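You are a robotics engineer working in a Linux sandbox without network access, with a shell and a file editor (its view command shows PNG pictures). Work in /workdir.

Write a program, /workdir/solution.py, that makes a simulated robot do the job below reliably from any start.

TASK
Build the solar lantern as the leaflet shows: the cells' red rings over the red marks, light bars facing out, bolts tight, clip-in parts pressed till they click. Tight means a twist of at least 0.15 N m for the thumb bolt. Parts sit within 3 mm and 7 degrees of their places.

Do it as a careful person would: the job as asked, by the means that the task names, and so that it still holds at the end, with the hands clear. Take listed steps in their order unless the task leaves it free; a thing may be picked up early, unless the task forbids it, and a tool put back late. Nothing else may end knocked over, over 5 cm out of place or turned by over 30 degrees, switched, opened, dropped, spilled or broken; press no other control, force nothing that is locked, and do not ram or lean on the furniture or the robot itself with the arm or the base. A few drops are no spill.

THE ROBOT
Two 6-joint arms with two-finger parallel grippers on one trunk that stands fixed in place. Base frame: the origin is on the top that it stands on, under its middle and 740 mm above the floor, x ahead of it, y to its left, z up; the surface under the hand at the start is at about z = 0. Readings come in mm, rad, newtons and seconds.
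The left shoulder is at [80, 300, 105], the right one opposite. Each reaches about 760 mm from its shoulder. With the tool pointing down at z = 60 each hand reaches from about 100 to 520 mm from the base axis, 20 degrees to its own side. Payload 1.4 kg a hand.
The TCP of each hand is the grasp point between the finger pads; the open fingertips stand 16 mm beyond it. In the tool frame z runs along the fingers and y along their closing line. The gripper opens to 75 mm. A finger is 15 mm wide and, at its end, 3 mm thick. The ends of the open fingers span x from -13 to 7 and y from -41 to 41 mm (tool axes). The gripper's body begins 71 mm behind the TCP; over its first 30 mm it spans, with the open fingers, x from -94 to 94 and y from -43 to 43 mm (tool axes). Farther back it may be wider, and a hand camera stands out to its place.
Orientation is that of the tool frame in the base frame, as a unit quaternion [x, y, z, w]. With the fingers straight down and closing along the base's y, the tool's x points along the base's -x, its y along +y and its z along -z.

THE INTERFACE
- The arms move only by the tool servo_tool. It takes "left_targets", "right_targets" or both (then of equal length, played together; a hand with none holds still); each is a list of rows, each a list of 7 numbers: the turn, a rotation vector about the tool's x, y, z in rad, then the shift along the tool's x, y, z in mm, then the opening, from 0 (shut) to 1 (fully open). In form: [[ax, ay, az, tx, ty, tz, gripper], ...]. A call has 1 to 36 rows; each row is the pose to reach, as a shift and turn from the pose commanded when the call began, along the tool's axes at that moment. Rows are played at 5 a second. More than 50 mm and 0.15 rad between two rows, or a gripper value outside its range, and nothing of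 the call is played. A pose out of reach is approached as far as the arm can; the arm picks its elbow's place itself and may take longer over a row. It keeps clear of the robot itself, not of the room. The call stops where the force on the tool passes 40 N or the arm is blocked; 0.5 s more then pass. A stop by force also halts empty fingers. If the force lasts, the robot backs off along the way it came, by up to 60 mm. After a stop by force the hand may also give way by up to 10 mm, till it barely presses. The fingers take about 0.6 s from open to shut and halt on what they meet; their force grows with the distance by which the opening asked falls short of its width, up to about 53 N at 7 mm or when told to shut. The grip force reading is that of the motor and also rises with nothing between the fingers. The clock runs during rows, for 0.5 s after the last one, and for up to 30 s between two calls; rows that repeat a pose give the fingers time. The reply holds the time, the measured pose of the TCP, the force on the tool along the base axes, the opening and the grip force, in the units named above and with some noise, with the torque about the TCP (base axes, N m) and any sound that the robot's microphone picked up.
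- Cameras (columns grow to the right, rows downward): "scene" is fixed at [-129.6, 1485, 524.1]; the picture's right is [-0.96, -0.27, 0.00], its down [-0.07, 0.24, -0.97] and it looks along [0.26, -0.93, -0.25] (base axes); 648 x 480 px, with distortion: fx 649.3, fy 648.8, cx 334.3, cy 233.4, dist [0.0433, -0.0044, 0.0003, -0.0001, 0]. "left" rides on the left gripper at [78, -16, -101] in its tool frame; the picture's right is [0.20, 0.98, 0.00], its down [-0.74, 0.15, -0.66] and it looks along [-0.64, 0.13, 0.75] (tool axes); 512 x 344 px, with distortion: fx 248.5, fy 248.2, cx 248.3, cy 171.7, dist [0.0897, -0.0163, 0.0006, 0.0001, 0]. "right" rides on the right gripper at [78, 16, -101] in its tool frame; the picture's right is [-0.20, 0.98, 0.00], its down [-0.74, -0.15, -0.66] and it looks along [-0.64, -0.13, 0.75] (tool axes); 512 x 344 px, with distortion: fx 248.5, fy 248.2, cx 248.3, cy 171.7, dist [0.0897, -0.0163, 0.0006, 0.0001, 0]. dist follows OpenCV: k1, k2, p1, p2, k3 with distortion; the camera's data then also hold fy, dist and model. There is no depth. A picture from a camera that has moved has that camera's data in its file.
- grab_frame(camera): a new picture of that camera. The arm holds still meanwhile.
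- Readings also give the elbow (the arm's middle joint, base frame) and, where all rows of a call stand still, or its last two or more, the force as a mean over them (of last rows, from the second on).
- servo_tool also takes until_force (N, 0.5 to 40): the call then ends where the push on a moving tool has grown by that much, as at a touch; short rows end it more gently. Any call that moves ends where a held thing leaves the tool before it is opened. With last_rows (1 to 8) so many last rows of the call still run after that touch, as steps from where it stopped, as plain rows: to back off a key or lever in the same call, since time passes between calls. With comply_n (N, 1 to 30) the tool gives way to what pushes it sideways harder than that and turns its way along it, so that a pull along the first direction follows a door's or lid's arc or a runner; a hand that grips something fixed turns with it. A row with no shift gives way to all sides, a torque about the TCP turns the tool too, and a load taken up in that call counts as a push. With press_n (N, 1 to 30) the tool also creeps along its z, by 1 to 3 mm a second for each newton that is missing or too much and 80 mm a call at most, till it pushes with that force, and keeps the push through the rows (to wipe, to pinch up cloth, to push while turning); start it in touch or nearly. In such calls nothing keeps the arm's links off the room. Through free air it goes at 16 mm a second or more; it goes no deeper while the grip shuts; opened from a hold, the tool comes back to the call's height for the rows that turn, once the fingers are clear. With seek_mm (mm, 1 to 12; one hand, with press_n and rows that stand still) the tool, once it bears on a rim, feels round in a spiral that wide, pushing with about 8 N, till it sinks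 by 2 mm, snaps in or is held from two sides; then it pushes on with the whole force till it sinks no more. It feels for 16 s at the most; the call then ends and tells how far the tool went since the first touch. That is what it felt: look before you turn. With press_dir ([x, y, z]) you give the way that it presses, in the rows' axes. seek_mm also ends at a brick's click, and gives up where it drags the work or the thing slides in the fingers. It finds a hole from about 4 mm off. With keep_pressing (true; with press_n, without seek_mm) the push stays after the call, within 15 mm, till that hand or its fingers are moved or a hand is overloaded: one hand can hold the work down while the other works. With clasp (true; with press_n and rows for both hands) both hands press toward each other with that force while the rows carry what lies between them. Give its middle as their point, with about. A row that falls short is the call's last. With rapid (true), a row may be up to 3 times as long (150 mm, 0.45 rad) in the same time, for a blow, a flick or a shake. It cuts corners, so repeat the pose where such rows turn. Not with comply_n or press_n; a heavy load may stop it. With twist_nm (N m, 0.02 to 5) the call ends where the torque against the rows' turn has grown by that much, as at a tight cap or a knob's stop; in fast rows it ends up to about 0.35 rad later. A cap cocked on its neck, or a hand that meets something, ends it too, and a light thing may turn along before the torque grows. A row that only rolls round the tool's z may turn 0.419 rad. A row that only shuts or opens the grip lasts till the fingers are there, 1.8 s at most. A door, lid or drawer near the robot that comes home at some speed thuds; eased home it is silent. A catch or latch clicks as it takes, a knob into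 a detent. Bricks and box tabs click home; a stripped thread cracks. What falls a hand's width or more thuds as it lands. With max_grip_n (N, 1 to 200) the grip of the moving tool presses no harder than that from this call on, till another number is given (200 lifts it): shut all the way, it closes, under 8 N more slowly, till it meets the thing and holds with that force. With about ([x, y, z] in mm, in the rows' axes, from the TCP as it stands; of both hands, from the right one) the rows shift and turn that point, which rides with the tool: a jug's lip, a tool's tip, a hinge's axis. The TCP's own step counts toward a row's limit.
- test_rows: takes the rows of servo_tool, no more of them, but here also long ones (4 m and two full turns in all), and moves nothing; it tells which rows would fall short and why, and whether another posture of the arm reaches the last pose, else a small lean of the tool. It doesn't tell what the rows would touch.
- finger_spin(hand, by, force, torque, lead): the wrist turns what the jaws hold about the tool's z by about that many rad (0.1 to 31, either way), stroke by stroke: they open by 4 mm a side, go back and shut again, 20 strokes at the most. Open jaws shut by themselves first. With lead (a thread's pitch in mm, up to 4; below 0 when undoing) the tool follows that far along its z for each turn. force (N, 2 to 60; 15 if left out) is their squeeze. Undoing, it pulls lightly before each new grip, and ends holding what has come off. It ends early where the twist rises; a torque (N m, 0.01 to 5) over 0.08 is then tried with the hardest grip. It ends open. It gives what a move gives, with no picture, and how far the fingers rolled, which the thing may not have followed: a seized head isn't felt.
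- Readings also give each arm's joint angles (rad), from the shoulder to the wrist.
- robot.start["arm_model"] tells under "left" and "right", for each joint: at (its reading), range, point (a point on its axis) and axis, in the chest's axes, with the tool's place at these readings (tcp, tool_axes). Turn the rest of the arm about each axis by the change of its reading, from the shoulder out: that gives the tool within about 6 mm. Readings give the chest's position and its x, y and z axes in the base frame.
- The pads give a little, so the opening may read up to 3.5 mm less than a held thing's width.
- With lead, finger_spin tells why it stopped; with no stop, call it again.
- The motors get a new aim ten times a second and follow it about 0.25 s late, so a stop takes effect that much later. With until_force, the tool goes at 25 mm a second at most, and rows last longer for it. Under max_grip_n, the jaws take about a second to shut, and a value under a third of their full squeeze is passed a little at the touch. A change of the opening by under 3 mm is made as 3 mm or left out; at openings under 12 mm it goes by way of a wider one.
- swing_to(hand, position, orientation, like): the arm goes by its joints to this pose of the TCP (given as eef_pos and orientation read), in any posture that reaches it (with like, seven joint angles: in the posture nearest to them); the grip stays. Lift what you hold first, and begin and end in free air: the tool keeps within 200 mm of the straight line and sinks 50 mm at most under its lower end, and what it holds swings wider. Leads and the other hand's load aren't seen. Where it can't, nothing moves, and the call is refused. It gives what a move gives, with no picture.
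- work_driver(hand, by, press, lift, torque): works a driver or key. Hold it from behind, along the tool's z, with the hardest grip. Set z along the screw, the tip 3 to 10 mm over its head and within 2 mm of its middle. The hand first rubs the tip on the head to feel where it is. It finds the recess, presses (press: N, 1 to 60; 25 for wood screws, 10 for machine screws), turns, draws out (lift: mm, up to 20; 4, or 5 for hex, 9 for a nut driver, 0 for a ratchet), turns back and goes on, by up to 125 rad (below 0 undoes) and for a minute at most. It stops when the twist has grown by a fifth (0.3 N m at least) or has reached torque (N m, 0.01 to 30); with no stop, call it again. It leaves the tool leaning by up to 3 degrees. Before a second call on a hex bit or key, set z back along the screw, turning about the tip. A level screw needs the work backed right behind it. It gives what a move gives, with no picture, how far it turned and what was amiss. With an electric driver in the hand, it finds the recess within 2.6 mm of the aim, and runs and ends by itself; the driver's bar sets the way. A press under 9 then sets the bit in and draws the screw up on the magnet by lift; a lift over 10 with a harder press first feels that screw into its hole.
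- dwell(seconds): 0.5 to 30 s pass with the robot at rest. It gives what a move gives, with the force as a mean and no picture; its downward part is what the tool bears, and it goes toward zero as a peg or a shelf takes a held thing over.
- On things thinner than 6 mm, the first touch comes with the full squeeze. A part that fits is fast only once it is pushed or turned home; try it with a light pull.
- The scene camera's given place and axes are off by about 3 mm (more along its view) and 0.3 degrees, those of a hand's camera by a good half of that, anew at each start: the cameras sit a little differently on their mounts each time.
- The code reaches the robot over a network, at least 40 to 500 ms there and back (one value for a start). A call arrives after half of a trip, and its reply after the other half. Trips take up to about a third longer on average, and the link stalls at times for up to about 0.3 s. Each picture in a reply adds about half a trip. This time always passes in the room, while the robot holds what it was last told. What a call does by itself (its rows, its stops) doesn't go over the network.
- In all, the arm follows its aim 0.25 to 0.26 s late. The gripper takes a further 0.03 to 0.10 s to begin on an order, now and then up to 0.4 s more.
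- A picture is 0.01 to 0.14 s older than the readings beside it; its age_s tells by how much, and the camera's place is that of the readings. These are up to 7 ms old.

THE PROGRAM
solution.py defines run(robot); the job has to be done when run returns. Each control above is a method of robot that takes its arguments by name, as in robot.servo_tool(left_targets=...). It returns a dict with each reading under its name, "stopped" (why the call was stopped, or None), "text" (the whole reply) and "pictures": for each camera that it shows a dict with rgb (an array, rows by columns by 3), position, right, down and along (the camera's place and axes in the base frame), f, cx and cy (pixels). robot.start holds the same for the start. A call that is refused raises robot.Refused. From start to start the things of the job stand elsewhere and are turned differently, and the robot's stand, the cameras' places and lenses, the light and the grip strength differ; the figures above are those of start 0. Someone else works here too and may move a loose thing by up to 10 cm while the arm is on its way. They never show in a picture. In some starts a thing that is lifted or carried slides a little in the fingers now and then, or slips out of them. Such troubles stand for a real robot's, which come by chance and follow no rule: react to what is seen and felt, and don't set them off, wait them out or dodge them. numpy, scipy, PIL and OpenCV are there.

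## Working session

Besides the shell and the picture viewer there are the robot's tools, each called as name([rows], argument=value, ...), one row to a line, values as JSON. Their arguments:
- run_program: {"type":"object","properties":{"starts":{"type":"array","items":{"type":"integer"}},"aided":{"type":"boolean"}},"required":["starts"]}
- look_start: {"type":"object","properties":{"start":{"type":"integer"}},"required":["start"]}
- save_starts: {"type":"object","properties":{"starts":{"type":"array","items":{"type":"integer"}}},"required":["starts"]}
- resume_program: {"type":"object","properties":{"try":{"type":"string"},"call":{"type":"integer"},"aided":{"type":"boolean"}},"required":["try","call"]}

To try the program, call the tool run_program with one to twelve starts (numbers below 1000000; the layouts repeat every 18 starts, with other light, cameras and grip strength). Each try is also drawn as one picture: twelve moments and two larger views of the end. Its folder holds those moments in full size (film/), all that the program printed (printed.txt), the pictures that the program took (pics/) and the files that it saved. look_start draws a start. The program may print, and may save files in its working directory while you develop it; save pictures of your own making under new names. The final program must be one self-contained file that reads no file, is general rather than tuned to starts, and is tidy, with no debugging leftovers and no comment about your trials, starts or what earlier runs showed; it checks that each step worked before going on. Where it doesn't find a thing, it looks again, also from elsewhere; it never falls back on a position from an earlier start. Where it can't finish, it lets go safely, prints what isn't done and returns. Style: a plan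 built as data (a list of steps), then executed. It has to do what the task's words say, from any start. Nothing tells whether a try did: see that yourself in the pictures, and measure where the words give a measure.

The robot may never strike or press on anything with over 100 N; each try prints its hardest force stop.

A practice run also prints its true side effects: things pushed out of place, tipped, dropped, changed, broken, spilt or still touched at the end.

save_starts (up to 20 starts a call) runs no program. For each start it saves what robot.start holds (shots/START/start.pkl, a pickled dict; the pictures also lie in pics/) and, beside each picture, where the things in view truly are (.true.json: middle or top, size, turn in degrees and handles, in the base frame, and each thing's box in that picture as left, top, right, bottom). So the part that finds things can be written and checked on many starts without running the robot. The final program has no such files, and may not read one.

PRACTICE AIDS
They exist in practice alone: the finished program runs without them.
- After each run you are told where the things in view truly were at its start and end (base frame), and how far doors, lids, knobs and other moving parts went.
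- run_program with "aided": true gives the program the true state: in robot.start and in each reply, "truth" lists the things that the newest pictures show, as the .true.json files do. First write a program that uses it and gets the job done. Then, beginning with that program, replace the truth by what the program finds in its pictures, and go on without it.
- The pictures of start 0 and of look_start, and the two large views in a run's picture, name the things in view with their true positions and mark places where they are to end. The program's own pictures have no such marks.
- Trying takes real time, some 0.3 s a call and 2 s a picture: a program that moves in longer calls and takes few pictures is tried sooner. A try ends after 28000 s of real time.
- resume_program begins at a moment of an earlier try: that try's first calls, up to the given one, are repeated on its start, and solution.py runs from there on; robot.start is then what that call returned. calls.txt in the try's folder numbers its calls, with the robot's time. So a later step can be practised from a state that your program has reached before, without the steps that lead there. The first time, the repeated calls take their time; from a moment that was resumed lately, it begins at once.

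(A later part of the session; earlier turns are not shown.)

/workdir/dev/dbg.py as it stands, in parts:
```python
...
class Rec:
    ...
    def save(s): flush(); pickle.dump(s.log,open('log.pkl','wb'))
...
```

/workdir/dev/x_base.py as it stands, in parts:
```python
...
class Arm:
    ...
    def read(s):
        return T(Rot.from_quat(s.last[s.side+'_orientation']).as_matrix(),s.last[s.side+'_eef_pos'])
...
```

View /tmp/a.png

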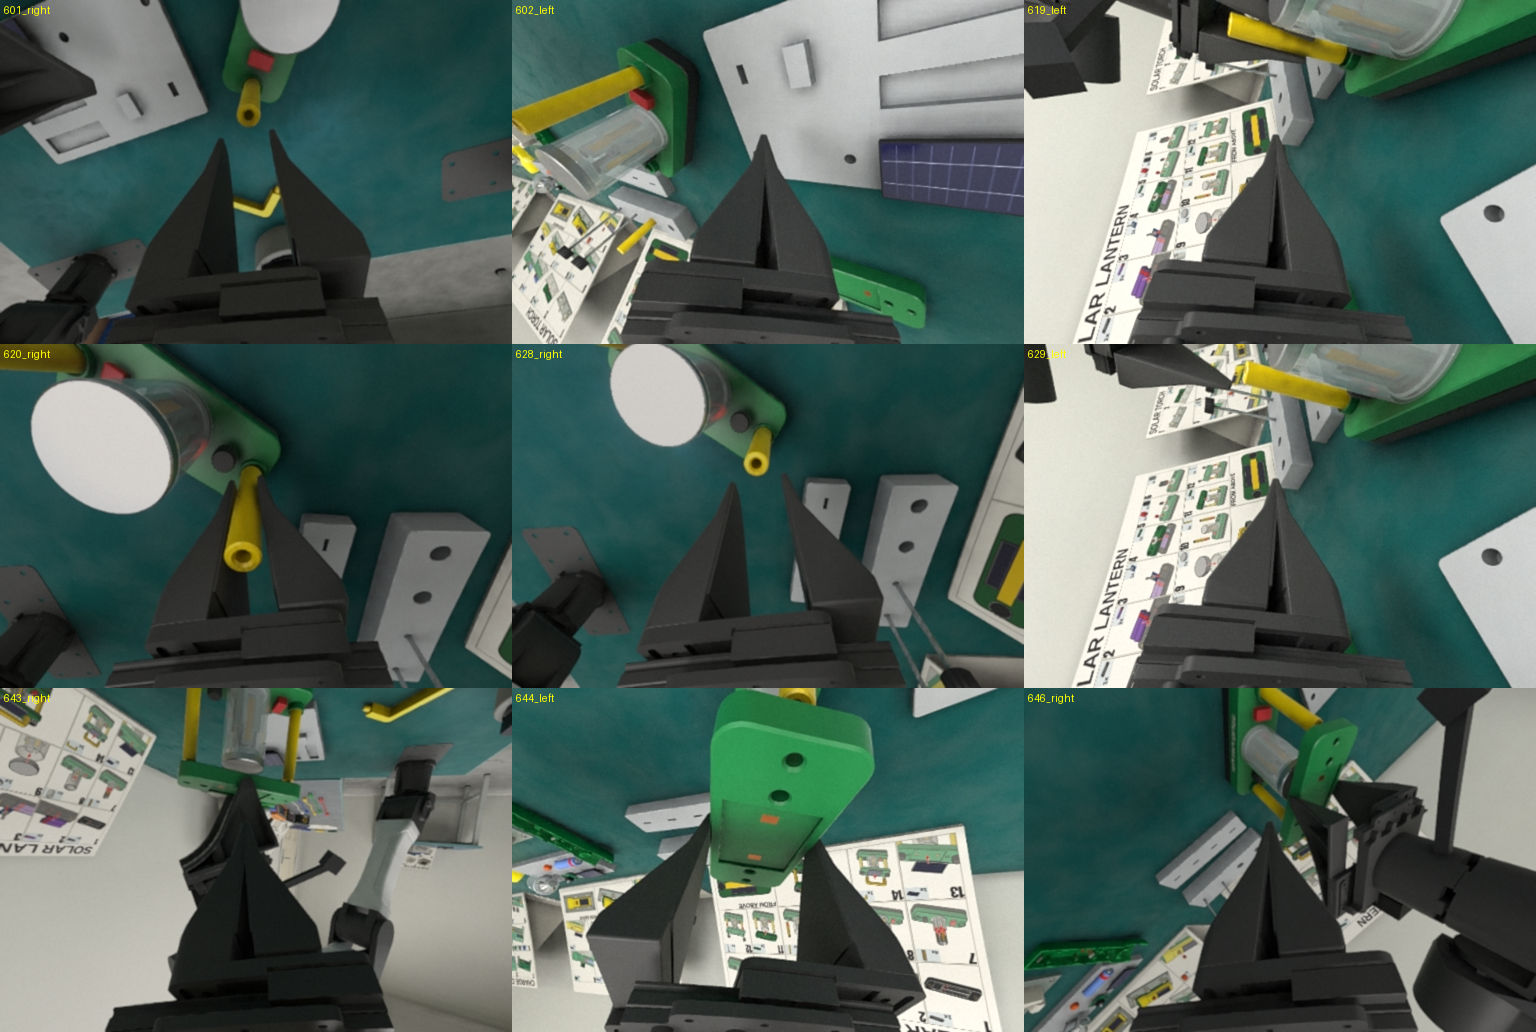

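View /tmp/b.png

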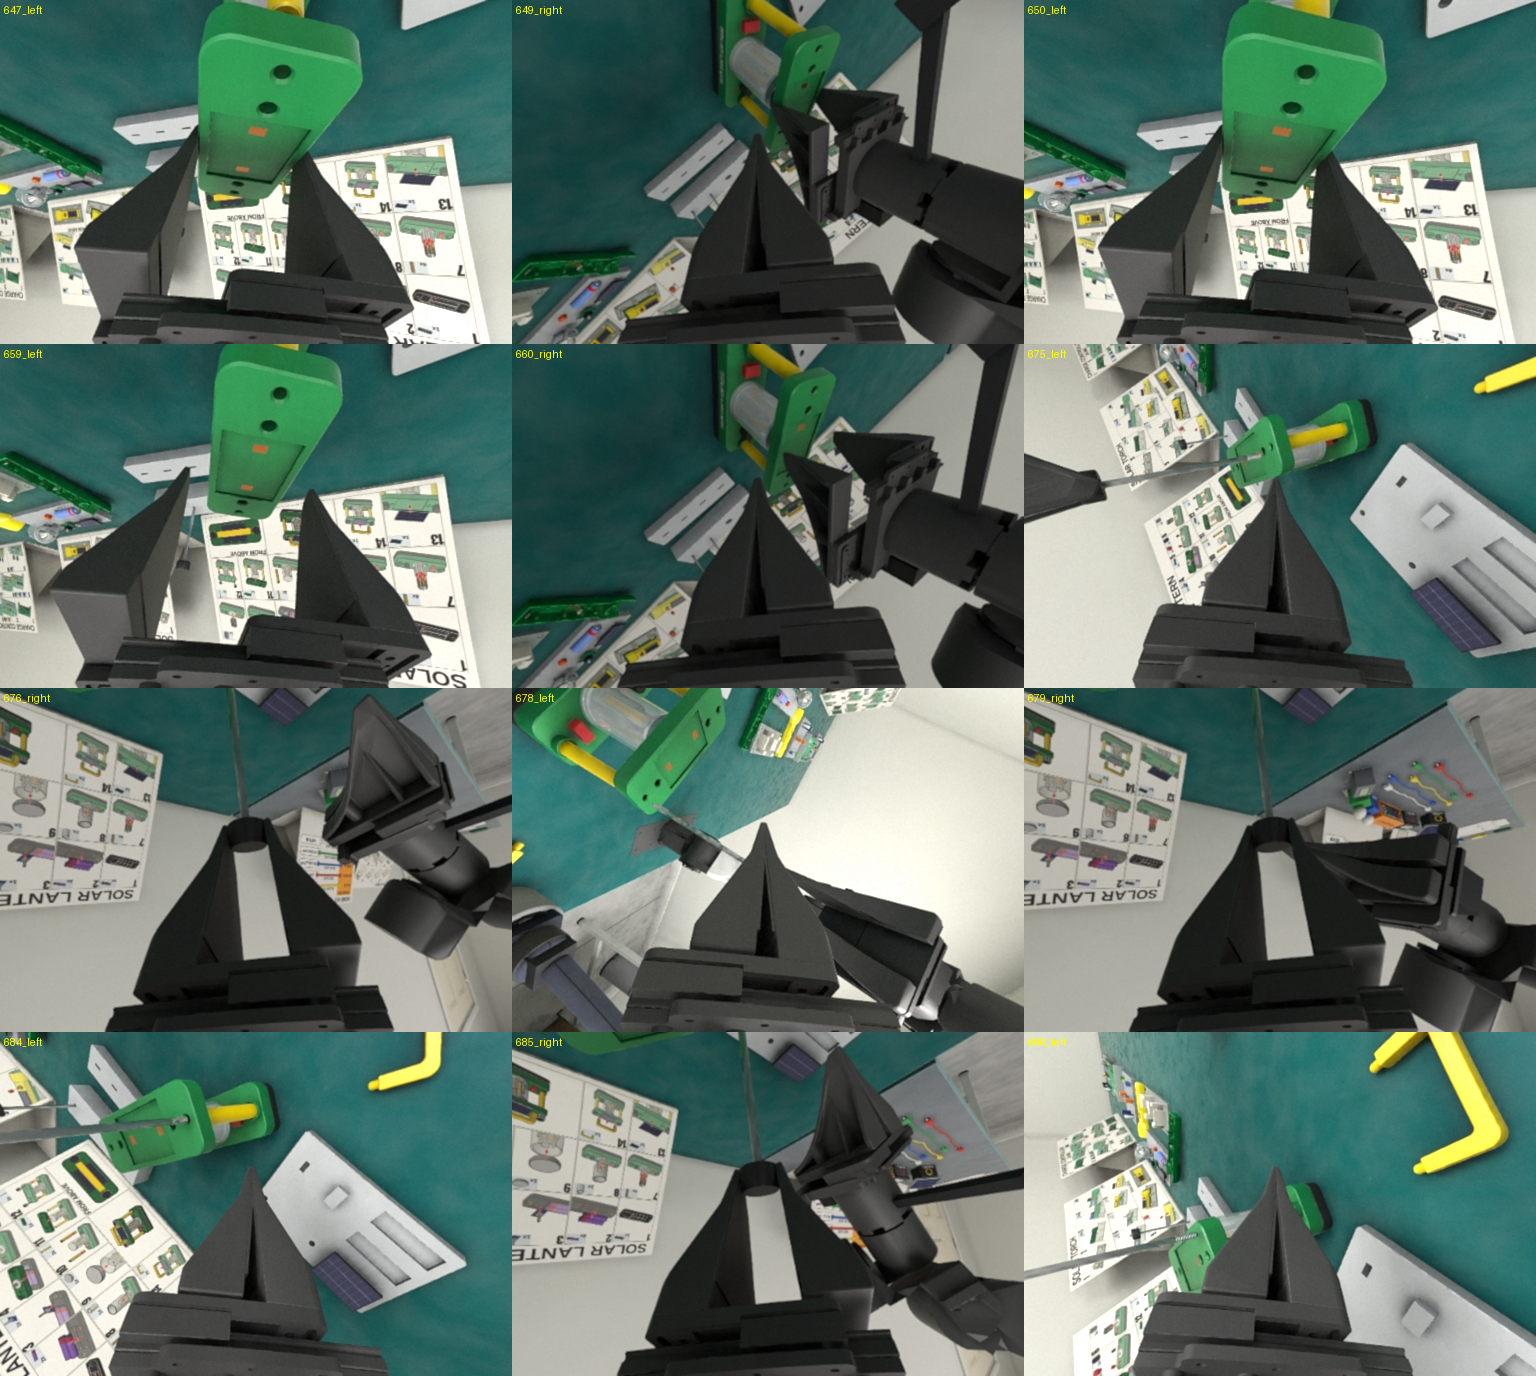

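```bash
cd /workdir; python3 - <<'P'
from PIL import Image, ImageDraw
import glob,json
def sheet(names,out,cols=3,sc=1.0):
    ims=[Image.open(f'runs/042_start78/pics/{n}.png').convert('RGB') for n in names]
    w,h=int(512*sc),int(344*sc)
    S=Image.new('RGB',(w*cols,h*((len(ims)+cols-1)//cols)))
    for i,(n,im) in enumerate(zip(names,ims)):
        im=im.resize((w,h),Image.LANCZOS); ImageDraw.Draw(im).text((4,4),n,fill=(255,255,0)); S.paste(im,(i%cols*w,i//cols*h))
    S.save(out)
sheet('681_left 682_right 698_left 699_right 724_left 725_right'.split(),'/tmp/a.png',2,1.5)
for n in '676_right 685_right 699_right 725_right'.split():
    print(n,open(f'runs/042_start78/pics/{n}.json').read()[:500].replace('\n',''))
P
ls runs/042_start78/film; cat dev/dbg.py; cat dev/x_run.py
```

```text
676_right {"position": [151.4, -122.0, 323.0], "right": [-0.661, 0.7318, 0.166], "down": [0.2677, 0.0232, 0.9632], "along": [0.7011, 0.6811, -0.2113], "f": 248.5, "cx": 248.3, "cy": 171.7, "fy": 248.2, "dist": [0.0897, -0.0163, 0.0006, 0.0001, 0], "model": "radial", "age_s": 0.045}
685_right {"position": [149.5, -120.0, 316.8], "right": [-0.6547, 0.7387, 0.1608], "down": [0.2859, 0.0449, 0.9572], "along": [0.6998, 0.6726, -0.2405], "f": 248.5, "cx": 248.3, "cy": 171.7, "fy": 248.2, "dist": [0.0897, -0.0163, 0.0006, 0.0001, 0], "model": "radial", "age_s": 0.043}
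699_right {"position": [150.1, -122.0, 316.8], "right": [-0.6552, 0.7376, 0.1632], "down": [0.2853, 0.0416, 0.9575], "along": [0.6995, 0.674, -0.2377], "f": 248.5, "cx": 248.3, "cy": 171.7, "fy": 248.2, "dist": [0.0897, -0.0163, 0.0006, 0.0001, 0], "model": "radial", "age_s": 0.025}
725_right {"position": [149.4, -122.1, 217.7], "right": [-0.6541, 0.7392, 0.1601], "down": [0.2847, 0.0446, 0.9576], "along": [0.7007, 0.672, -0.2397], "f": 248.5, "cx": 248.3, "cy": 171.7, "fy": 248.2, "dist": [0.0897, -0.0163, 0.0006, 0.0001, 0], "model": "radial", "age_s": 0.045}
00_0s.png
01_40s.png
02_138s.png
03_196s.png
04_276s.png
05_405s.png
06_502s.png
07_692s.png
08_949s.png
09_1174s.png
10_1378s.png
11_1577s.png
import pickle,os,io,time,zlib,traceback
np.set_printoptions(precision=1,suppress=True,linewidth=200)
DBG={'n':0,'robot':None,'t0':time.time(),'seen':[],'b':None,'mute':0,'truth':{}}
def fmt(x):
    if isinstance(x,np.ndarray): return str(x).replace('  ',' ').replace('[ ','[')
    if isinstance(x,(float,np.floating)): return f'{x:.2f}'
    if isinstance(x,(list,tuple)) and not hasattr(x,'_fields'): return '['+' '.join(map(fmt,x))+']'
    if isinstance(x,Move):
        f=lambda o:f'lean {np.degrees(np.arccos(min(1,-o.tool[2,2]))):.0f} x{o.extra:.0f} o{o.opening:.0f} c{o.cost:.1f}' if o else '-'
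        return f'{x.arm.side} c{x.cost:.1f} w{x.width:.0f} | {f(x.pick)} | {f(x.place)}'
    if isinstance(x,Thing): return x.kind
    if isinstance(x,Arm): return x.side
    return str(x)
def twd(m): t=twist_of(m); return np.r_[t[:3],t[3:]/DEG]
def now(): return DBG['robot'].count+DBG['n'] if DBG['robot'] else 0
def dbg(tag,*a):
    flush()
    with open('dbg.txt','a') as f: print(now(),tag,*map(fmt,a),file=f)
def flush():
    seen,DBG['seen']=DBG['seen'],[]; b=DBG['b']
    for view in dict.fromkeys(s[0] for s in seen):
        own=[s for s in seen if s[0] is view]; things=[s[1] for s in own]; os.makedirs('ov',exist_ok=True)
        pickle.dump(dict(arm=view.arm.side,cam=own[-1][4],width=view.width,hand=own[-1][5],other=view.other_hand_state,pic=view.call,
            things=[(t.kind,p,t in things,None) for t,p in own[-1][6]],doubts=[(s[1].kind,s[7],s[8]) for s in own],
            lens=(view.picture.focal,view.picture.centre,view.picture.dist),last=own[-1][9]),open(f'ov/{view.call:04d}_{view.arm.side[0]}_{now()-view.call}.pkl','wb'))
        with open('dbg.txt','a') as f: print(view.call,'see',view.arm.side[0],'; '.join(f"{s[1].kind} {fmt(s[2])}"+(f" {fmt(s[3])}" if s[3] is not None and (norm(s[3][:3])>0.9 or norm(s[3][3:])>1.5) else '') for s in own),file=f)
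class Rec:
    "logs every call"
    def __init__(s,robot): s.r=robot; s.start=robot.start; s.Refused=robot.Refused; s.log=[]; s.count=0; DBG['robot']=s; s.note(robot.start)
    def note(s,r):
        if r.get('truth'): DBG['truth']=r['truth']
    def __getattr__(s,name):
        if name.startswith('__'): raise AttributeError(name)
        f=getattr(s.r,name)
        def g(**kw):
            flush(); s.count+=1
            try: r=f(**kw)
            except s.Refused as e: s.log.append((now(),name,kw,{'refused':str(e)})); dbg('REFUSED',name,e); raise
            s.log.append((now(),name,kw,{k:v for k,v in r.items() if k!='pictures'})); s.note(r)
            x=[l for l in r['text'].split('\n') if l and not l.startswith(('time','left_','right_','chest','stops so far')) and 'joints allow' not in l]
            if x and name!='grab_frame': dbg('#',' | '.join(x)[:300])
            return r
        return g
    def save(s): flush(); pickle.dump(s.log,open('log.pkl','wb'))
class Pk(pickle.Pickler):
    def persistent_id(s,o):
        if isinstance(o,Rec): return ('robot',0)
        if isinstance(o,type) and globals().get(o.__name__) is o and o.__module__==Rec.__module__: return ('g',o.__name__)
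        if isinstance(o,Shape):
            for k,v in SHAPES.items():
                if v is o: return ('shape',k)
        if isinstance(o,Looks):
            for k,v in LOOKS.items():
                if v is o: return ('looks',k)
        if isinstance(o,np.ndarray) and o.shape==GRID_SIZE: return ('none',0)
class Upk(pickle.Unpickler):
    def persistent_load(s,p): return DBG['robot'] if p[0]=='robot' else globals()[p[1]] if p[0]=='g' else SHAPES[p[1]] if p[0]=='shape' else LOOKS[p[1]] if p[0]=='looks' else None
def keep_state(b,tag):
    os.makedirs('st',exist_ok=True); f=io.BytesIO(); Pk(f).dump(b); open(f'st/{now():04d}.pkl','wb').write(zlib.compress(f.getvalue(),1))
    dbg('STATE',tag,f"t={time.time()-DBG['t0']:.0f} cpu={time.process_time():.0f} mb={__import__('resource').getrusage(0).ru_maxrss//1024}")
def load_state(path):
    DBG['n']=int(os.path.basename(path)[:4]); b=DBG['b']=Upk(io.BytesIO(zlib.decompress(open(path,'rb').read()))).load()
    b.foot.shape=foot_shape(b.marks); vars(b).setdefault('setbacks',Counter()); vars(b).setdefault('begun',{}); vars(b).setdefault('sounds',[]); [vars(t).setdefault('missed',False) for t in b.things]; [(vars(a).setdefault('sounds',b.sounds),vars(a).setdefault('motors',a.joints),vars(a).setdefault('leant',False)) for a in b.arms]
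    return b
def wrap_(owner,name,pre=None,post=None,mute=False):
    f=getattr(owner,name); static=isinstance(vars(owner).get(name),staticmethod)
    def g(*a,**k):
        c=pre and pre(*a,**k); DBG['mute']+=mute
        try: r=f(*a,**k)
        finally: DBG['mute']-=mute
        if post: post(c,r,*a,**k)
        return r
    setattr(owner,name,staticmethod(g) if static else g)
def true_of(thing):
    "truth beside belief, relative to the true foot"
    b=DBG['b']; T=DBG['truth']; key={'bolt':'thumb bolt'}.get(thing.kind,thing.kind)
    xs=[x for x in T if key in x['name'].split() or x['name'].endswith(key)]; xs=[x for x in xs if x['name'].endswith('rack')==thing.kind.endswith('rack')]
    if not xs: return 'no truth'
    x=min(xs,key=lambda x:norm(np.array(x['centre'])-thing.middle())); f=[x for x in T if x['name'].endswith('foot')]
    out=f"true {x['centre']} yaw {x['yaw']} tilt {x.get('tilt')} (belief {fmt(thing.middle())} {yaw_of(thing.pose()):.0f})"
    if f and thing is not b.foot: out+=f" on foot {fmt(apply(inv(shift(*f[0]['centre'][:2])@rot_z(f[0]['yaw'])),x['centre']))}"
    return out
def patch():
    def view_post(c,r,s,arm,data): s.call=now(); s.other_hand_state=arm.other.hand.pose(),arm.other.width
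    wrap_(View,'__init__',None,view_post)
    def ob_pre(s,view,thing,*a,**k): cam=view.camera(); return inv(cam)@thing.pose(),s.belief.doubt(thing,view.arm.camera)
    def ob_post(c,r,s,view,thing,*a,**k):
        if r is None or DBG['mute']: return
        cam=view.camera(); mid=shift(*thing.shape.middle)
        DBG['seen'].append((view,thing,r,twd(inv(c[0]@mid)@inv(cam)@thing.pose()@mid),cam,view.arm.hand.pose(),[(t,t.pose()) for t in s.things if t.known or t is thing],c[0],c[1],thing.pose()))
    wrap_(Eyes,'observe',ob_pre,ob_post)
    wrap_(Setback,'__init__',lambda s,*a:dbg('SETBACK',*a)); wrap_(Trouble,'__init__',lambda s,*a:dbg('TROUBLE',*a))
    wrap_(Bench,'find',None,lambda c,r,s,v,t,anyhow:(r or len(v)>5) and dbg('find',t,r,true_of(t) if r else '',t.pose()[2,:3] if r and anyhow else '') ,mute=True)
    wrap_(Eyes,'reconsider',mute=True)
    wrap_(View,'lacks',None,lambda c,r,s,t:r and not t.missed and dbg('MISSED',t,true_of(t)))
    wrap_(Bench,'locate',lambda s,t:dbg('LOCATE',t,t.last_seen,true_of(t)))
    wrap_(Bench,'read_details',None,lambda c,r,s,v,t:(r or t.kind in('deck','cell','bar','foot') and abs(t.lead)<0.1) and dbg('lead',t,t.lead,r,s.marks if t.kind=='foot' else ''))
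    wrap_(Bench,'travel',None,lambda c,r,s,arm,*a,**k:r or dbg('NO TRAVEL',arm))
    wrap_(Bench,'view_of',None,lambda c,r,s,arm,*a,**k:r or dbg('no view',arm))
    wrap_(Builder,'attempt',lambda s,name,*a:keep_state(s,'before '+name))
    wrap_(Builder,'relay',lambda s,p,st,direct:dbg('relay',p,direct),lambda c,r,*a,**k:r or dbg('NO RELAY'))
    wrap_(Hands,'hand_over',lambda s,g,t,place=None:dbg('hand over',g,len(t.cost),place is not None),lambda c,r,*a:r or dbg('NO HANDOVER'))
    wrap_(Builder,'shove',None,lambda c,r,s,p:(r or p.kind!='foot') and dbg('shove',p,r))
    wrap_(Builder,'plan_giving',None,lambda c,r,*a:dbg('giving',r))
    wrap_(Builder,'put_aside',lambda s,arm:dbg('put aside',arm,arm.held))
    wrap_(Builder,'lay_down',lambda s,m:dbg('lay down',m,m.place.tool[:3,3]))
    wrap_(Hands,'take',lambda s,p,m:dbg('take',p,m,true_of(p)),lambda c,r,s,p,m:dbg('held',f'w {m.arm.width:.1f}',true_of(p)))
    wrap_(Hands,'push',lambda arm,f,*a:arm.hand.pose(),lambda c,r,arm,f,*a:dbg('push',f,arm.hand.pose()[:3,3]-c[:3,3]))
    wrap_(Hands,'poke',lambda s,p,f:dbg('poke',f))
    wrap_(Fitting,'learn_height',lambda s,h:s.part.local,lambda c,r,s,h:dbg('felt',twd(inv(c)@s.part.local)))
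    wrap_(Fitting,'insert',lambda s:dbg('insert','doubt',s.doubt()))
    wrap_(Fitting,'lower',None,lambda c,r,s,aside,low:dbg('peck',np.array(aside),'->',twd(inv(s.goal())@s.part.pose()),'lowest',float(low)))
    wrap_(Fitting,'release',lambda s:dbg('release',twd(inv(s.goal())@s.part.pose())),lambda c,r,s:s.clicked() and dbg('clicked'))
    wrap_(Fitting,'misfit',None,lambda c,r,s:dbg('misfit',r,'click' if s.clicked() else '',true_of(s.part)))
    wrap_(Screwing,'__init__',None,lambda c,r,s,*a:dbg('screw',s.arm,len(s.tools),f'lean {np.degrees(np.arccos(-s.tools[0][2,2])):.0f}'))
    wrap_(Screwing,'sweep',None,lambda c,r,s:dbg('sweep',r,f'w {s.arm.width:.1f} head {s.head()[2,3]:.1f}',true_of(s.bolt).split('(')[0]))
    wrap_(Screwing,'tighten',None,lambda c,r,s:dbg('tighten',r))
RESUME=None
UNTIL=None
plain_run,plain_init=run,Builder.__init__
QUICK=False
def quick():
    sweep=Screwing.sweep
    def few(s): s.n=getattr(s,'n',0)+1; return sweep(s) and s.n<2
    Screwing.sweep=few; Screwing.tighten=lambda s:True
def run(robot):
    if QUICK: quick()
    R=Rec(robot); patch()
    wrap_(Builder,'__init__',None,lambda c,r,s,robot:DBG.update(b=s))
    try:
        if RESUME:
            b=load_state(RESUME)
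            while (steps:=b.undone(PLAN)) and steps[0].name!=UNTIL: b.attempt(steps[0].name,b.do,steps[0])
            b.stand_back()
        else: plain_run(R)
    except Exception: dbg('CRASH',traceback.format_exc()); print(traceback.format_exc()[-600:])
    finally:
        R.save()
        if DBG['b']: keep_state(DBG['b'],'end')
```

View /tmp/a.png

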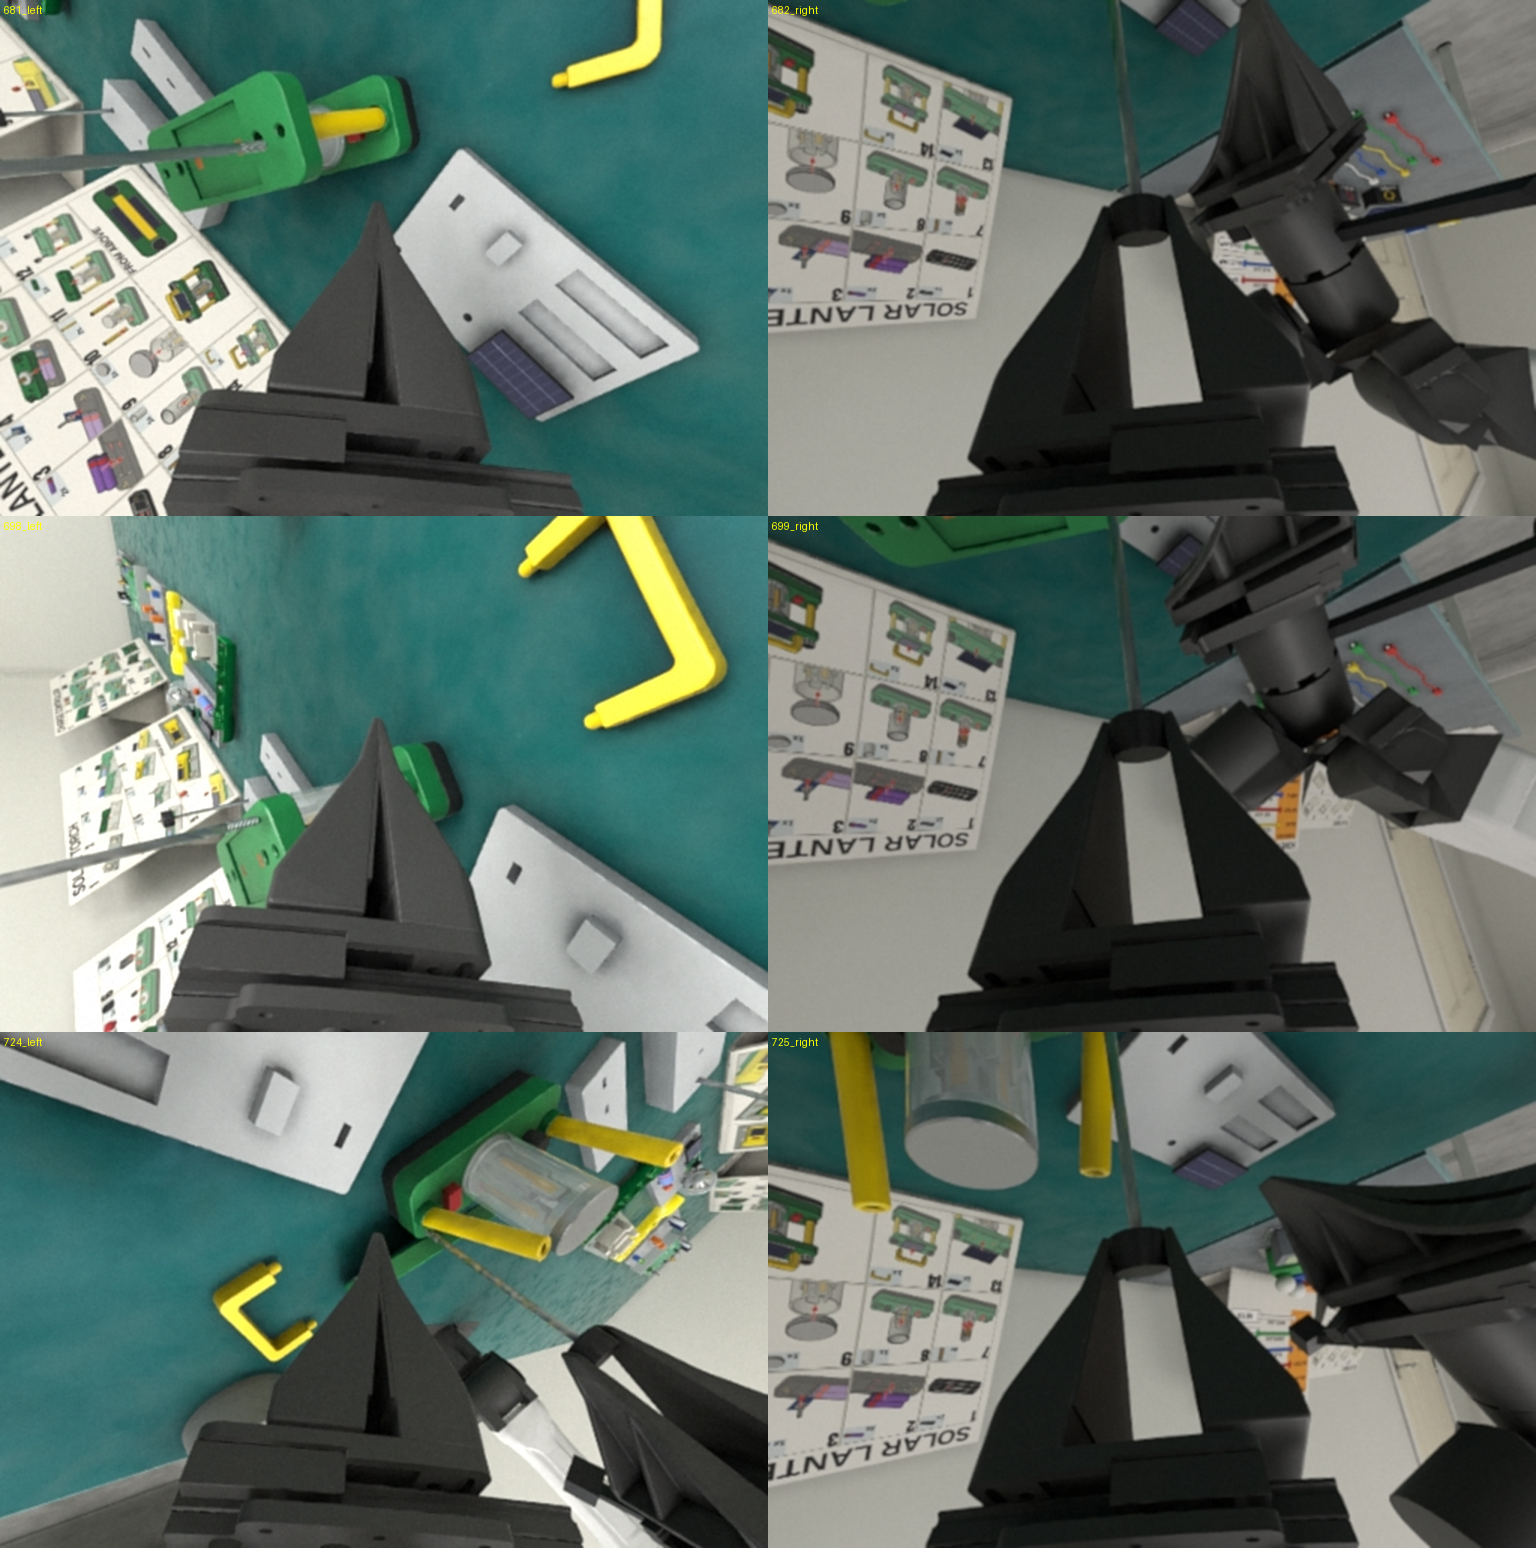

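```bash
cd /workdir; python3 - <<'P'
from PIL import Image, ImageDraw
import glob
S=Image.new('RGB',(1620,1440))
for i,s in enumerate([73,74,77,79,80,84,86,87,88]):
    f=sorted(glob.glob(f'runs/042_start{s}/film/*.png'))[-1]
    im=Image.open(f).convert('RGB'); print(s,im.size,f)
    im=im.resize((540,480)); ImageDraw.Draw(im).text((4,4),str(s),fill=(255,0,0)); S.paste(im,(i%3*540,i//3*480))
S.save('/tmp/a.png')
S=Image.new('RGB',(1536,344*3))
for i,s in enumerate([73,74,77,79,80,84,86,87,88]):
    f=sorted(glob.glob(f'runs/042_start{s}/pics/*.png'),key=lambda f:int(f.split('/')[-1].split('_')[0]))
    print(s,[x.split('/')[-1] for x in f[-5:]])
P
```

```text
73 (640, 400) runs/042_start73/film/11_2174s.png
74 (640, 400) runs/042_start74/film/11_2060s.png
77 (640, 400) runs/042_start77/film/11_2005s.png
79 (640, 400) runs/042_start79/film/11_2189s.png
80 (640, 400) runs/042_start80/film/11_1830s.png
84 (640, 400) runs/042_start84/film/11_1971s.png
86 (640, 400) runs/042_start86/film/11_2133s.png
87 (640, 400) runs/042_start87/film/11_1806s.png
88 (640, 400) runs/042_start88/film/11_2215s.png
73 ['1076_right.png', '1079_left.png', '1080_right.png', '1082_left.png', '1083_right.png']
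74 ['1075_right.png', '1080_left.png', '1081_right.png', '1083_left.png', '1084_right.png']
77 ['1016_right.png', '1020_left.png', '1021_right.png', '1023_left.png', '1024_right.png']
79 ['1076_right.png', '1079_left.png', '1080_right.png', '1082_left.png', '1083_right.png']
80 ['943_left.png', '948_right.png', '949_left.png', '951_right.png', '952_left.png']
84 ['1038_left.png', '1040_right.png', '1041_left.png', '1053_right.png', '1054_left.png']
86 ['1030_left.png', '1032_right.png', '1033_left.png', '1048_right.png', '1049_left.png']
87 ['960_left.png', '962_right.png', '963_left.png', '970_left.png', '971_right.png']
88 ['1023_left.png', '1025_right.png', '1026_left.png', '1039_right.png', '1040_left.png']
```

View /tmp/a.png

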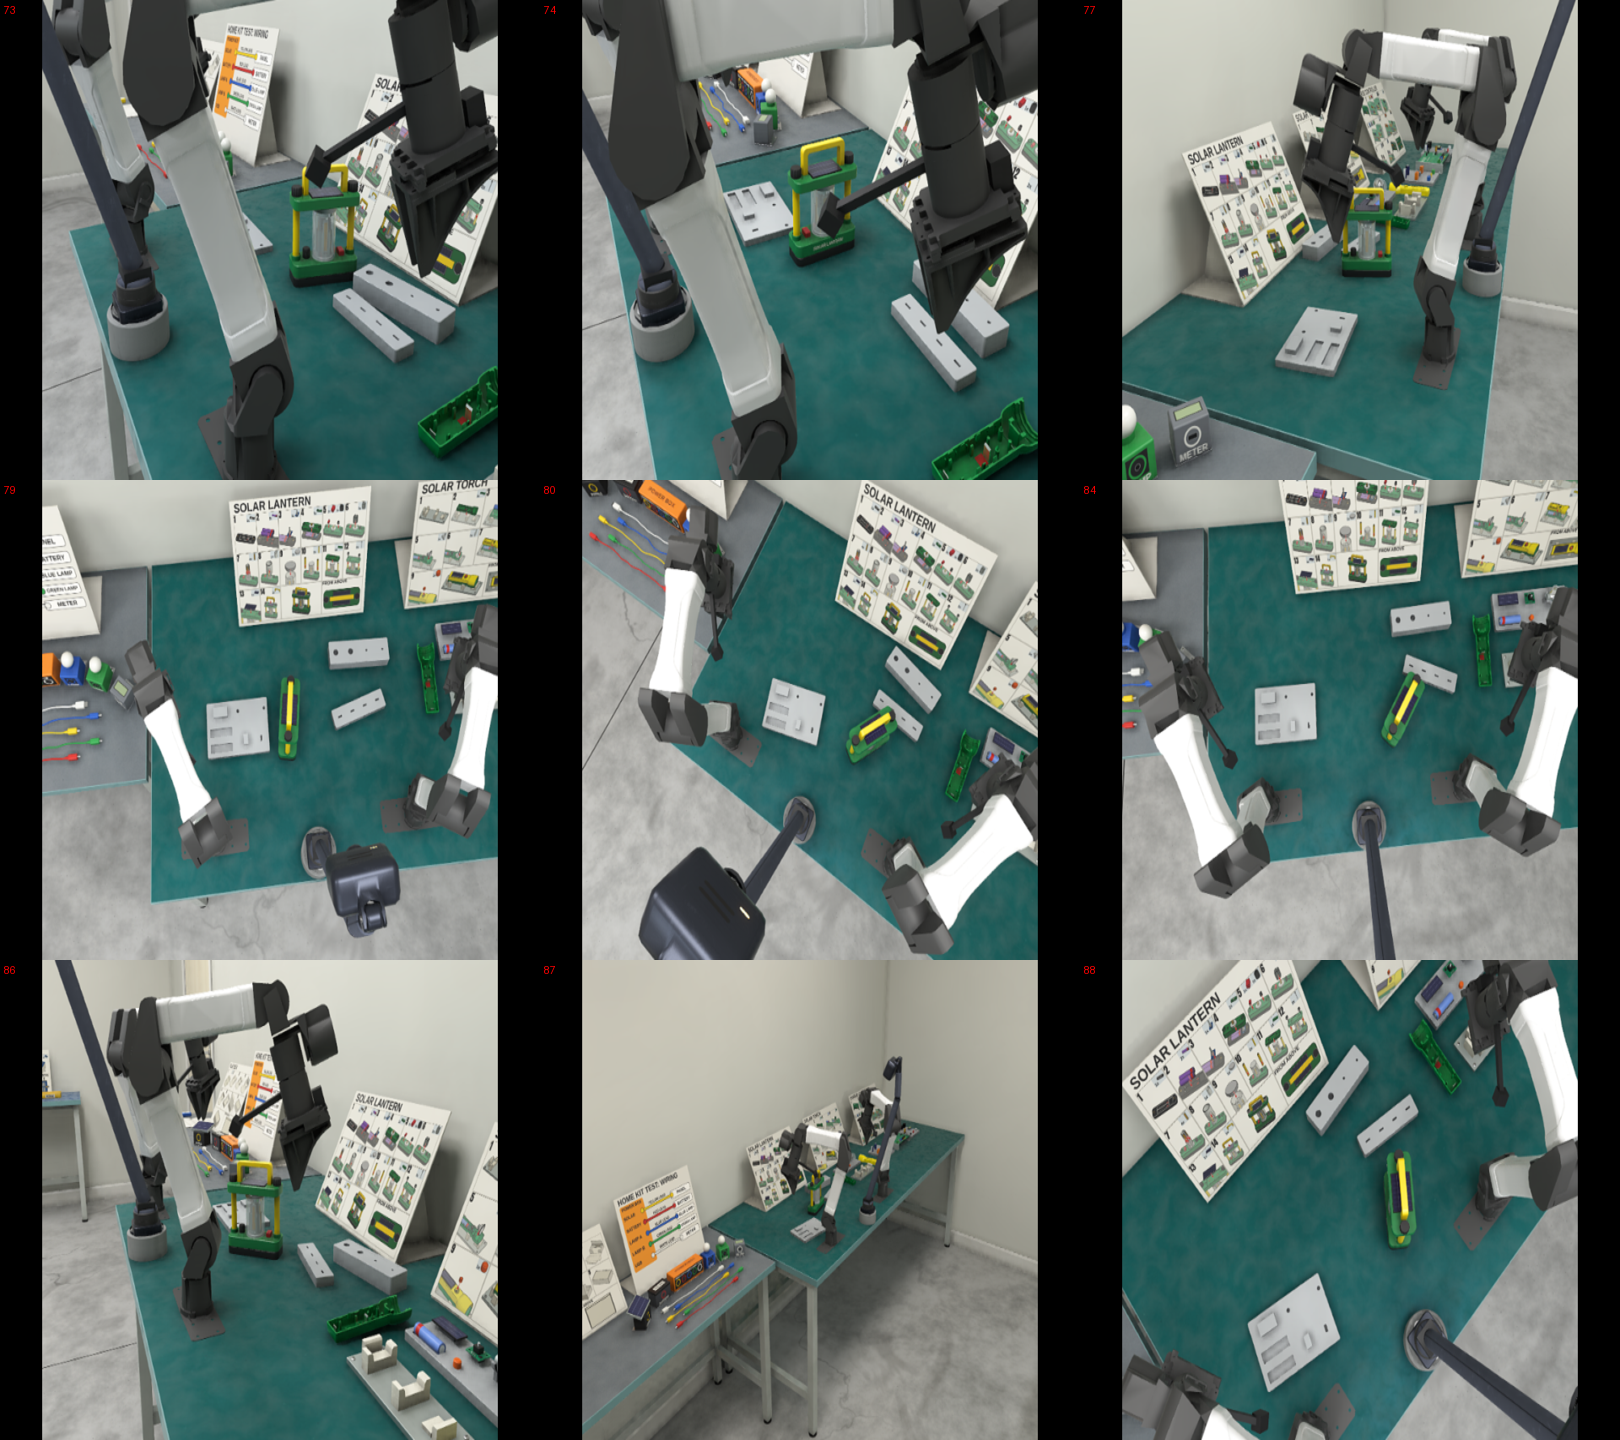

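```bash
cd /workdir; cp solution.py bak/solution_042.py; cat > solution.py <<'P'
def run(robot):
    r=robot.start
    print({k:v for k,v in r.items() if k not in('pictures','text','truth','arm_model')})
    seen={}
    for cam in ('scene','left','right'):
        r=robot.grab_frame(camera=cam)
        for x in r.get('truth') or []:
            if any(k in x['name'] for k in('roof','pillar','bolt','foot','deck','globe','disc')): seen[x['name']+str([round(c/20) for c in x['centre']])]=(x['centre'],x['yaw'],x.get('tilt'))
    for k,v in seen.items(): print(k.split('[')[0],v)
P
```

```text
(no output)
```

resume_program(try="042_start78", call=650, aided=true)

```text
start 78: the program ran to its end; ended at 1113 s after 3 calls; force stops 0; side effects: ln bolt0 is still touched; picture: runs/043_start78/film.png
truly, at the start (base frame, mm): lantern foot middle [319.0, -64.0, 10.0], turned -124.0 degrees; dimmer board middle [265.0, 94.0, 37.0], turned -90.0 degrees; lantern deck middle [427.0, 146.0, 20.0], turned -93.0 degrees; lamp core middle [405.0, -405.0, 19.0], turned 68.0 degrees; light bar middle [398.0, -187.0, 29.0], turned -99.0 degrees; light bar middle [391.0, -228.0, 29.0], turned -99.0 degrees; light bar middle [384.0, -270.0, 29.0], turned -99.0 degrees; light bar middle [377.0, -311.0, 29.0], turned -99.0 degrees; mirror disc middle [237.0, -203.0, 9.0], turned -4.0 degrees; lantern pillar middle [481.0, -191.0, 54.0], turned -95.0 degrees; lantern pillar middle [477.0, -239.0, 54.0], turned -95.0 degrees; lantern roof middle [505.0, 91.0, 8.0], turned -89.0 degrees; lantern cell middle [251.0, 170.0, 16.0], turned -90.0 degrees; lantern cell middle [287.0, 170.0, 16.0], turned 90.0 degrees; dimmer knob middle [316.0, -206.0, 8.0],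 turned 25.0 degrees; port stopper middle [437.0, -28.0, 6.0], turned 147.0 degrees
truly, at the end (base frame, mm): lantern foot middle [293.0, -70.0, 10.0], turned -39.0 degrees; lantern deck middle [292.0, -69.0, 35.0], turned -39.0 degrees; lamp core middle [292.0, -69.0, 59.0], turned 52.0 degrees; light bar middle [285.0, -77.0, 70.0], turned -38.0 degrees; light bar middle [284.0, -62.0, 70.0], turned -129.0 degrees; lantern globe middle [292.0, -70.0, 72.0], turned 21.0 degrees; mirror disc middle [292.0, -70.0, 109.0], turned -94.0 degrees; lantern pillar middle [250.0, -25.0, 79.0], turned -54.0 degrees; lantern pillar middle [343.0, -101.0, 79.0], turned 63.0 degrees; lantern roof middle [301.0, -56.0, 126.0], turned -40.0 degrees; dimmer knob middle [322.0, -93.0, 44.0], turned -28.0 degrees; port stopper middle [263.0, -46.0, 37.0], turned -39.0 degrees; thumb bolt middle [242.0, -30.0, 207.0], turned -38.0 degrees; thumb bolt middle [469.0, -341.0, 74.0], turned -95.0 degrees; wide solar panel middle [335.0, 169.0, 22.0], turned -90.0 degrees; lantern handle middle [126.0, 27.0, 7.0], turned -131.0 degrees
{'stopped': None, 'time': 1113.0, 'left_eef_pos': [180.6, 22.4, 117.3], 'left_orientation': [0.068, 0.876, -0.472, -0.065], 'left_contact_force': [-0.2, -0.4, 0.3], 'left_torque': [0.07, 0.03, 0.05], 'left_gripper_width': 0.0, 'left_grip_force': 39.1, 'left_joint angles': [0.658, -0.188, 0.0, 2.395, 0.351, 0.712, 0.777], 'left_elbow': [36.9, 318.0, 363.9], 'right_eef_pos': [239.3, -35.8, 280.8], 'right_orientation': [-0.404, 0.86, 0.154, 0.269], 'right_contact_force': [-1.9, -1.2, -3.3], 'right_torque': [0.05, -0.04, 0.03], 'right_gripper_width': 20.5, 'right_grip_force': 51.2, 'right_joint angles': [0.965, -0.082, 0.0, 1.339, 1.255, 1.576, 0.086], 'right_elbow':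 [59.0, -300.8, 367.9], 'chest position': [-0.1, -0.2, 105.1], 'chest axes': [[1.0, 0.0, 0.0], [0.0, 1.0, 0.0], [0.0, 0.0, 1.0]], 'taken': ''}
lantern foot ([293.0, -70.0, 10.0], -39.0, 0)
lantern deck ([292.0, -69.0, 35.0], -39.0, 0)
lantern globe ([292.0, -70.0, 72.0], 21.0, 0)
mirror disc ([292.0, -70.0, 109.0], -94.0, 0)
lantern pillar ([250.0, -25.0, 79.0], -54.0, 12)
lantern pillar ([343.0, -101.0, 79.0], 63.0, 10)
lantern roof ([301.0, -56.0, 126.0], -40.0, 5)
thumb bolt ([242.0, -30.0, 207.0], -38.0, 1)
thumb bolt ([469.0, -341.0, 74.0], -95.0, 1)
```

resume_program(try="042_start78", call=637, aided=true)

```text
start 78: the program ran to its end; ended at 1096 s after 3 calls; force stops 0; side effects: ln bolt0 is still touched; picture: runs/044_start78/film.png
truly, at the start (base frame, mm): lantern foot middle [319.0, -64.0, 10.0], turned -124.0 degrees; dimmer board middle [265.0, 94.0, 37.0], turned -90.0 degrees; lantern deck middle [427.0, 146.0, 20.0], turned -93.0 degrees; lamp core middle [405.0, -405.0, 19.0], turned 68.0 degrees; light bar middle [398.0, -187.0, 29.0], turned -99.0 degrees; light bar middle [391.0, -228.0, 29.0], turned -99.0 degrees; light bar middle [384.0, -270.0, 29.0], turned -99.0 degrees; light bar middle [377.0, -311.0, 29.0], turned -99.0 degrees; mirror disc middle [237.0, -203.0, 9.0], turned -4.0 degrees; lantern pillar middle [481.0, -191.0, 54.0], turned -95.0 degrees; lantern pillar middle [477.0, -239.0, 54.0], turned -95.0 degrees; lantern roof middle [505.0, 91.0, 8.0], turned -89.0 degrees; lantern cell middle [251.0, 170.0, 16.0], turned -90.0 degrees; lantern cell middle [287.0, 170.0, 16.0], turned 90.0 degrees; dimmer knob middle [316.0, -206.0, 8.0], turned 25.0 degrees; port stopper middle [437.0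, -28.0, 6.0], turned 147.0 degrees
truly, at the end (base frame, mm): lantern foot middle [293.0, -70.0, 10.0], turned -39.0 degrees; lantern deck middle [292.0, -69.0, 35.0], turned -39.0 degrees; lamp core middle [292.0, -69.0, 59.0], turned 52.0 degrees; light bar middle [285.0, -77.0, 70.0], turned -38.0 degrees; lantern globe middle [292.0, -70.0, 72.0], turned 21.0 degrees; mirror disc middle [291.0, -70.0, 109.0], turned -94.0 degrees; lantern pillar middle [245.0, -31.0, 79.0], turned -54.0 degrees; lantern pillar middle [339.0, -107.0, 79.0], turned 63.0 degrees; lantern roof middle [292.0, -69.0, 126.0], turned -39.0 degrees; dimmer knob middle [322.0, -93.0, 44.0], turned -28.0 degrees; port stopper middle [263.0, -46.0, 37.0], turned -39.0 degrees; thumb bolt middle [243.0, -29.0, 207.0], turned -39.0 degrees; thumb bolt middle [469.0, -341.0, 74.0], turned -95.0 degrees; wide solar panel middle [335.0, 169.0, 22.0], turned -90.0 degrees; lantern handle middle [126.0, 27.0, 7.0], turned -131.0 degrees; lantern parts holder middle [297.0, 117.0, 10.0], turned -90.0 degrees
{'stopped': None, 'time': 1096.2, 'left_eef_pos': [224.3, 53.1, 173.2], 'left_orientation': [-0.13, 0.942, -0.309, -0.007], 'left_contact_force': [-1.9, -0.1, -2.4], 'left_torque': [-0.03, -0.01, -0.03], 'left_gripper_width': 0.0, 'left_grip_force': 39.1, 'left_joint angles': [0.62, -0.246, 0.0, 2.021, 0.915, 1.122, 1.0], 'left_elbow': [23.9, 326.0, 360.9], 'right_eef_pos': [238.7, -34.0, 280.3], 'right_orientation': [-0.404, 0.861, 0.151, 0.268], 'right_contact_force': [0.3, 0.4, 1.2], 'right_torque': [0.0, -0.01, 0.06], 'right_gripper_width': 20.5, 'right_grip_force': 51.2, 'right_joint angles': [0.972, -0.075, 0.0, 1.333, 1.257, 1.581, 0.091], 'right_elbow': [60.0, -299.8, 367.9], 'chest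 position': [-0.1, -0.2, 105.1], 'chest axes': [[1.0, 0.0, 0.0], [0.0, 1.0, 0.0], [0.0, 0.0, 1.0]], 'taken': ''}
lantern foot ([293.0, -70.0, 10.0], -39.0, 0)
lantern deck ([292.0, -69.0, 35.0], -39.0, 0)
lantern globe ([292.0, -70.0, 72.0], 21.0, 0)
mirror disc ([291.0, -70.0, 109.0], -94.0, 0)
lantern pillar ([245.0, -31.0, 79.0], -54.0, 0)
lantern pillar ([339.0, -107.0, 79.0], 63.0, 0)
lantern roof ([292.0, -69.0, 126.0], -39.0, 0)
thumb bolt ([243.0, -29.0, 207.0], -39.0, 0)
thumb bolt ([469.0, -341.0, 74.0], -95.0, 1)
```

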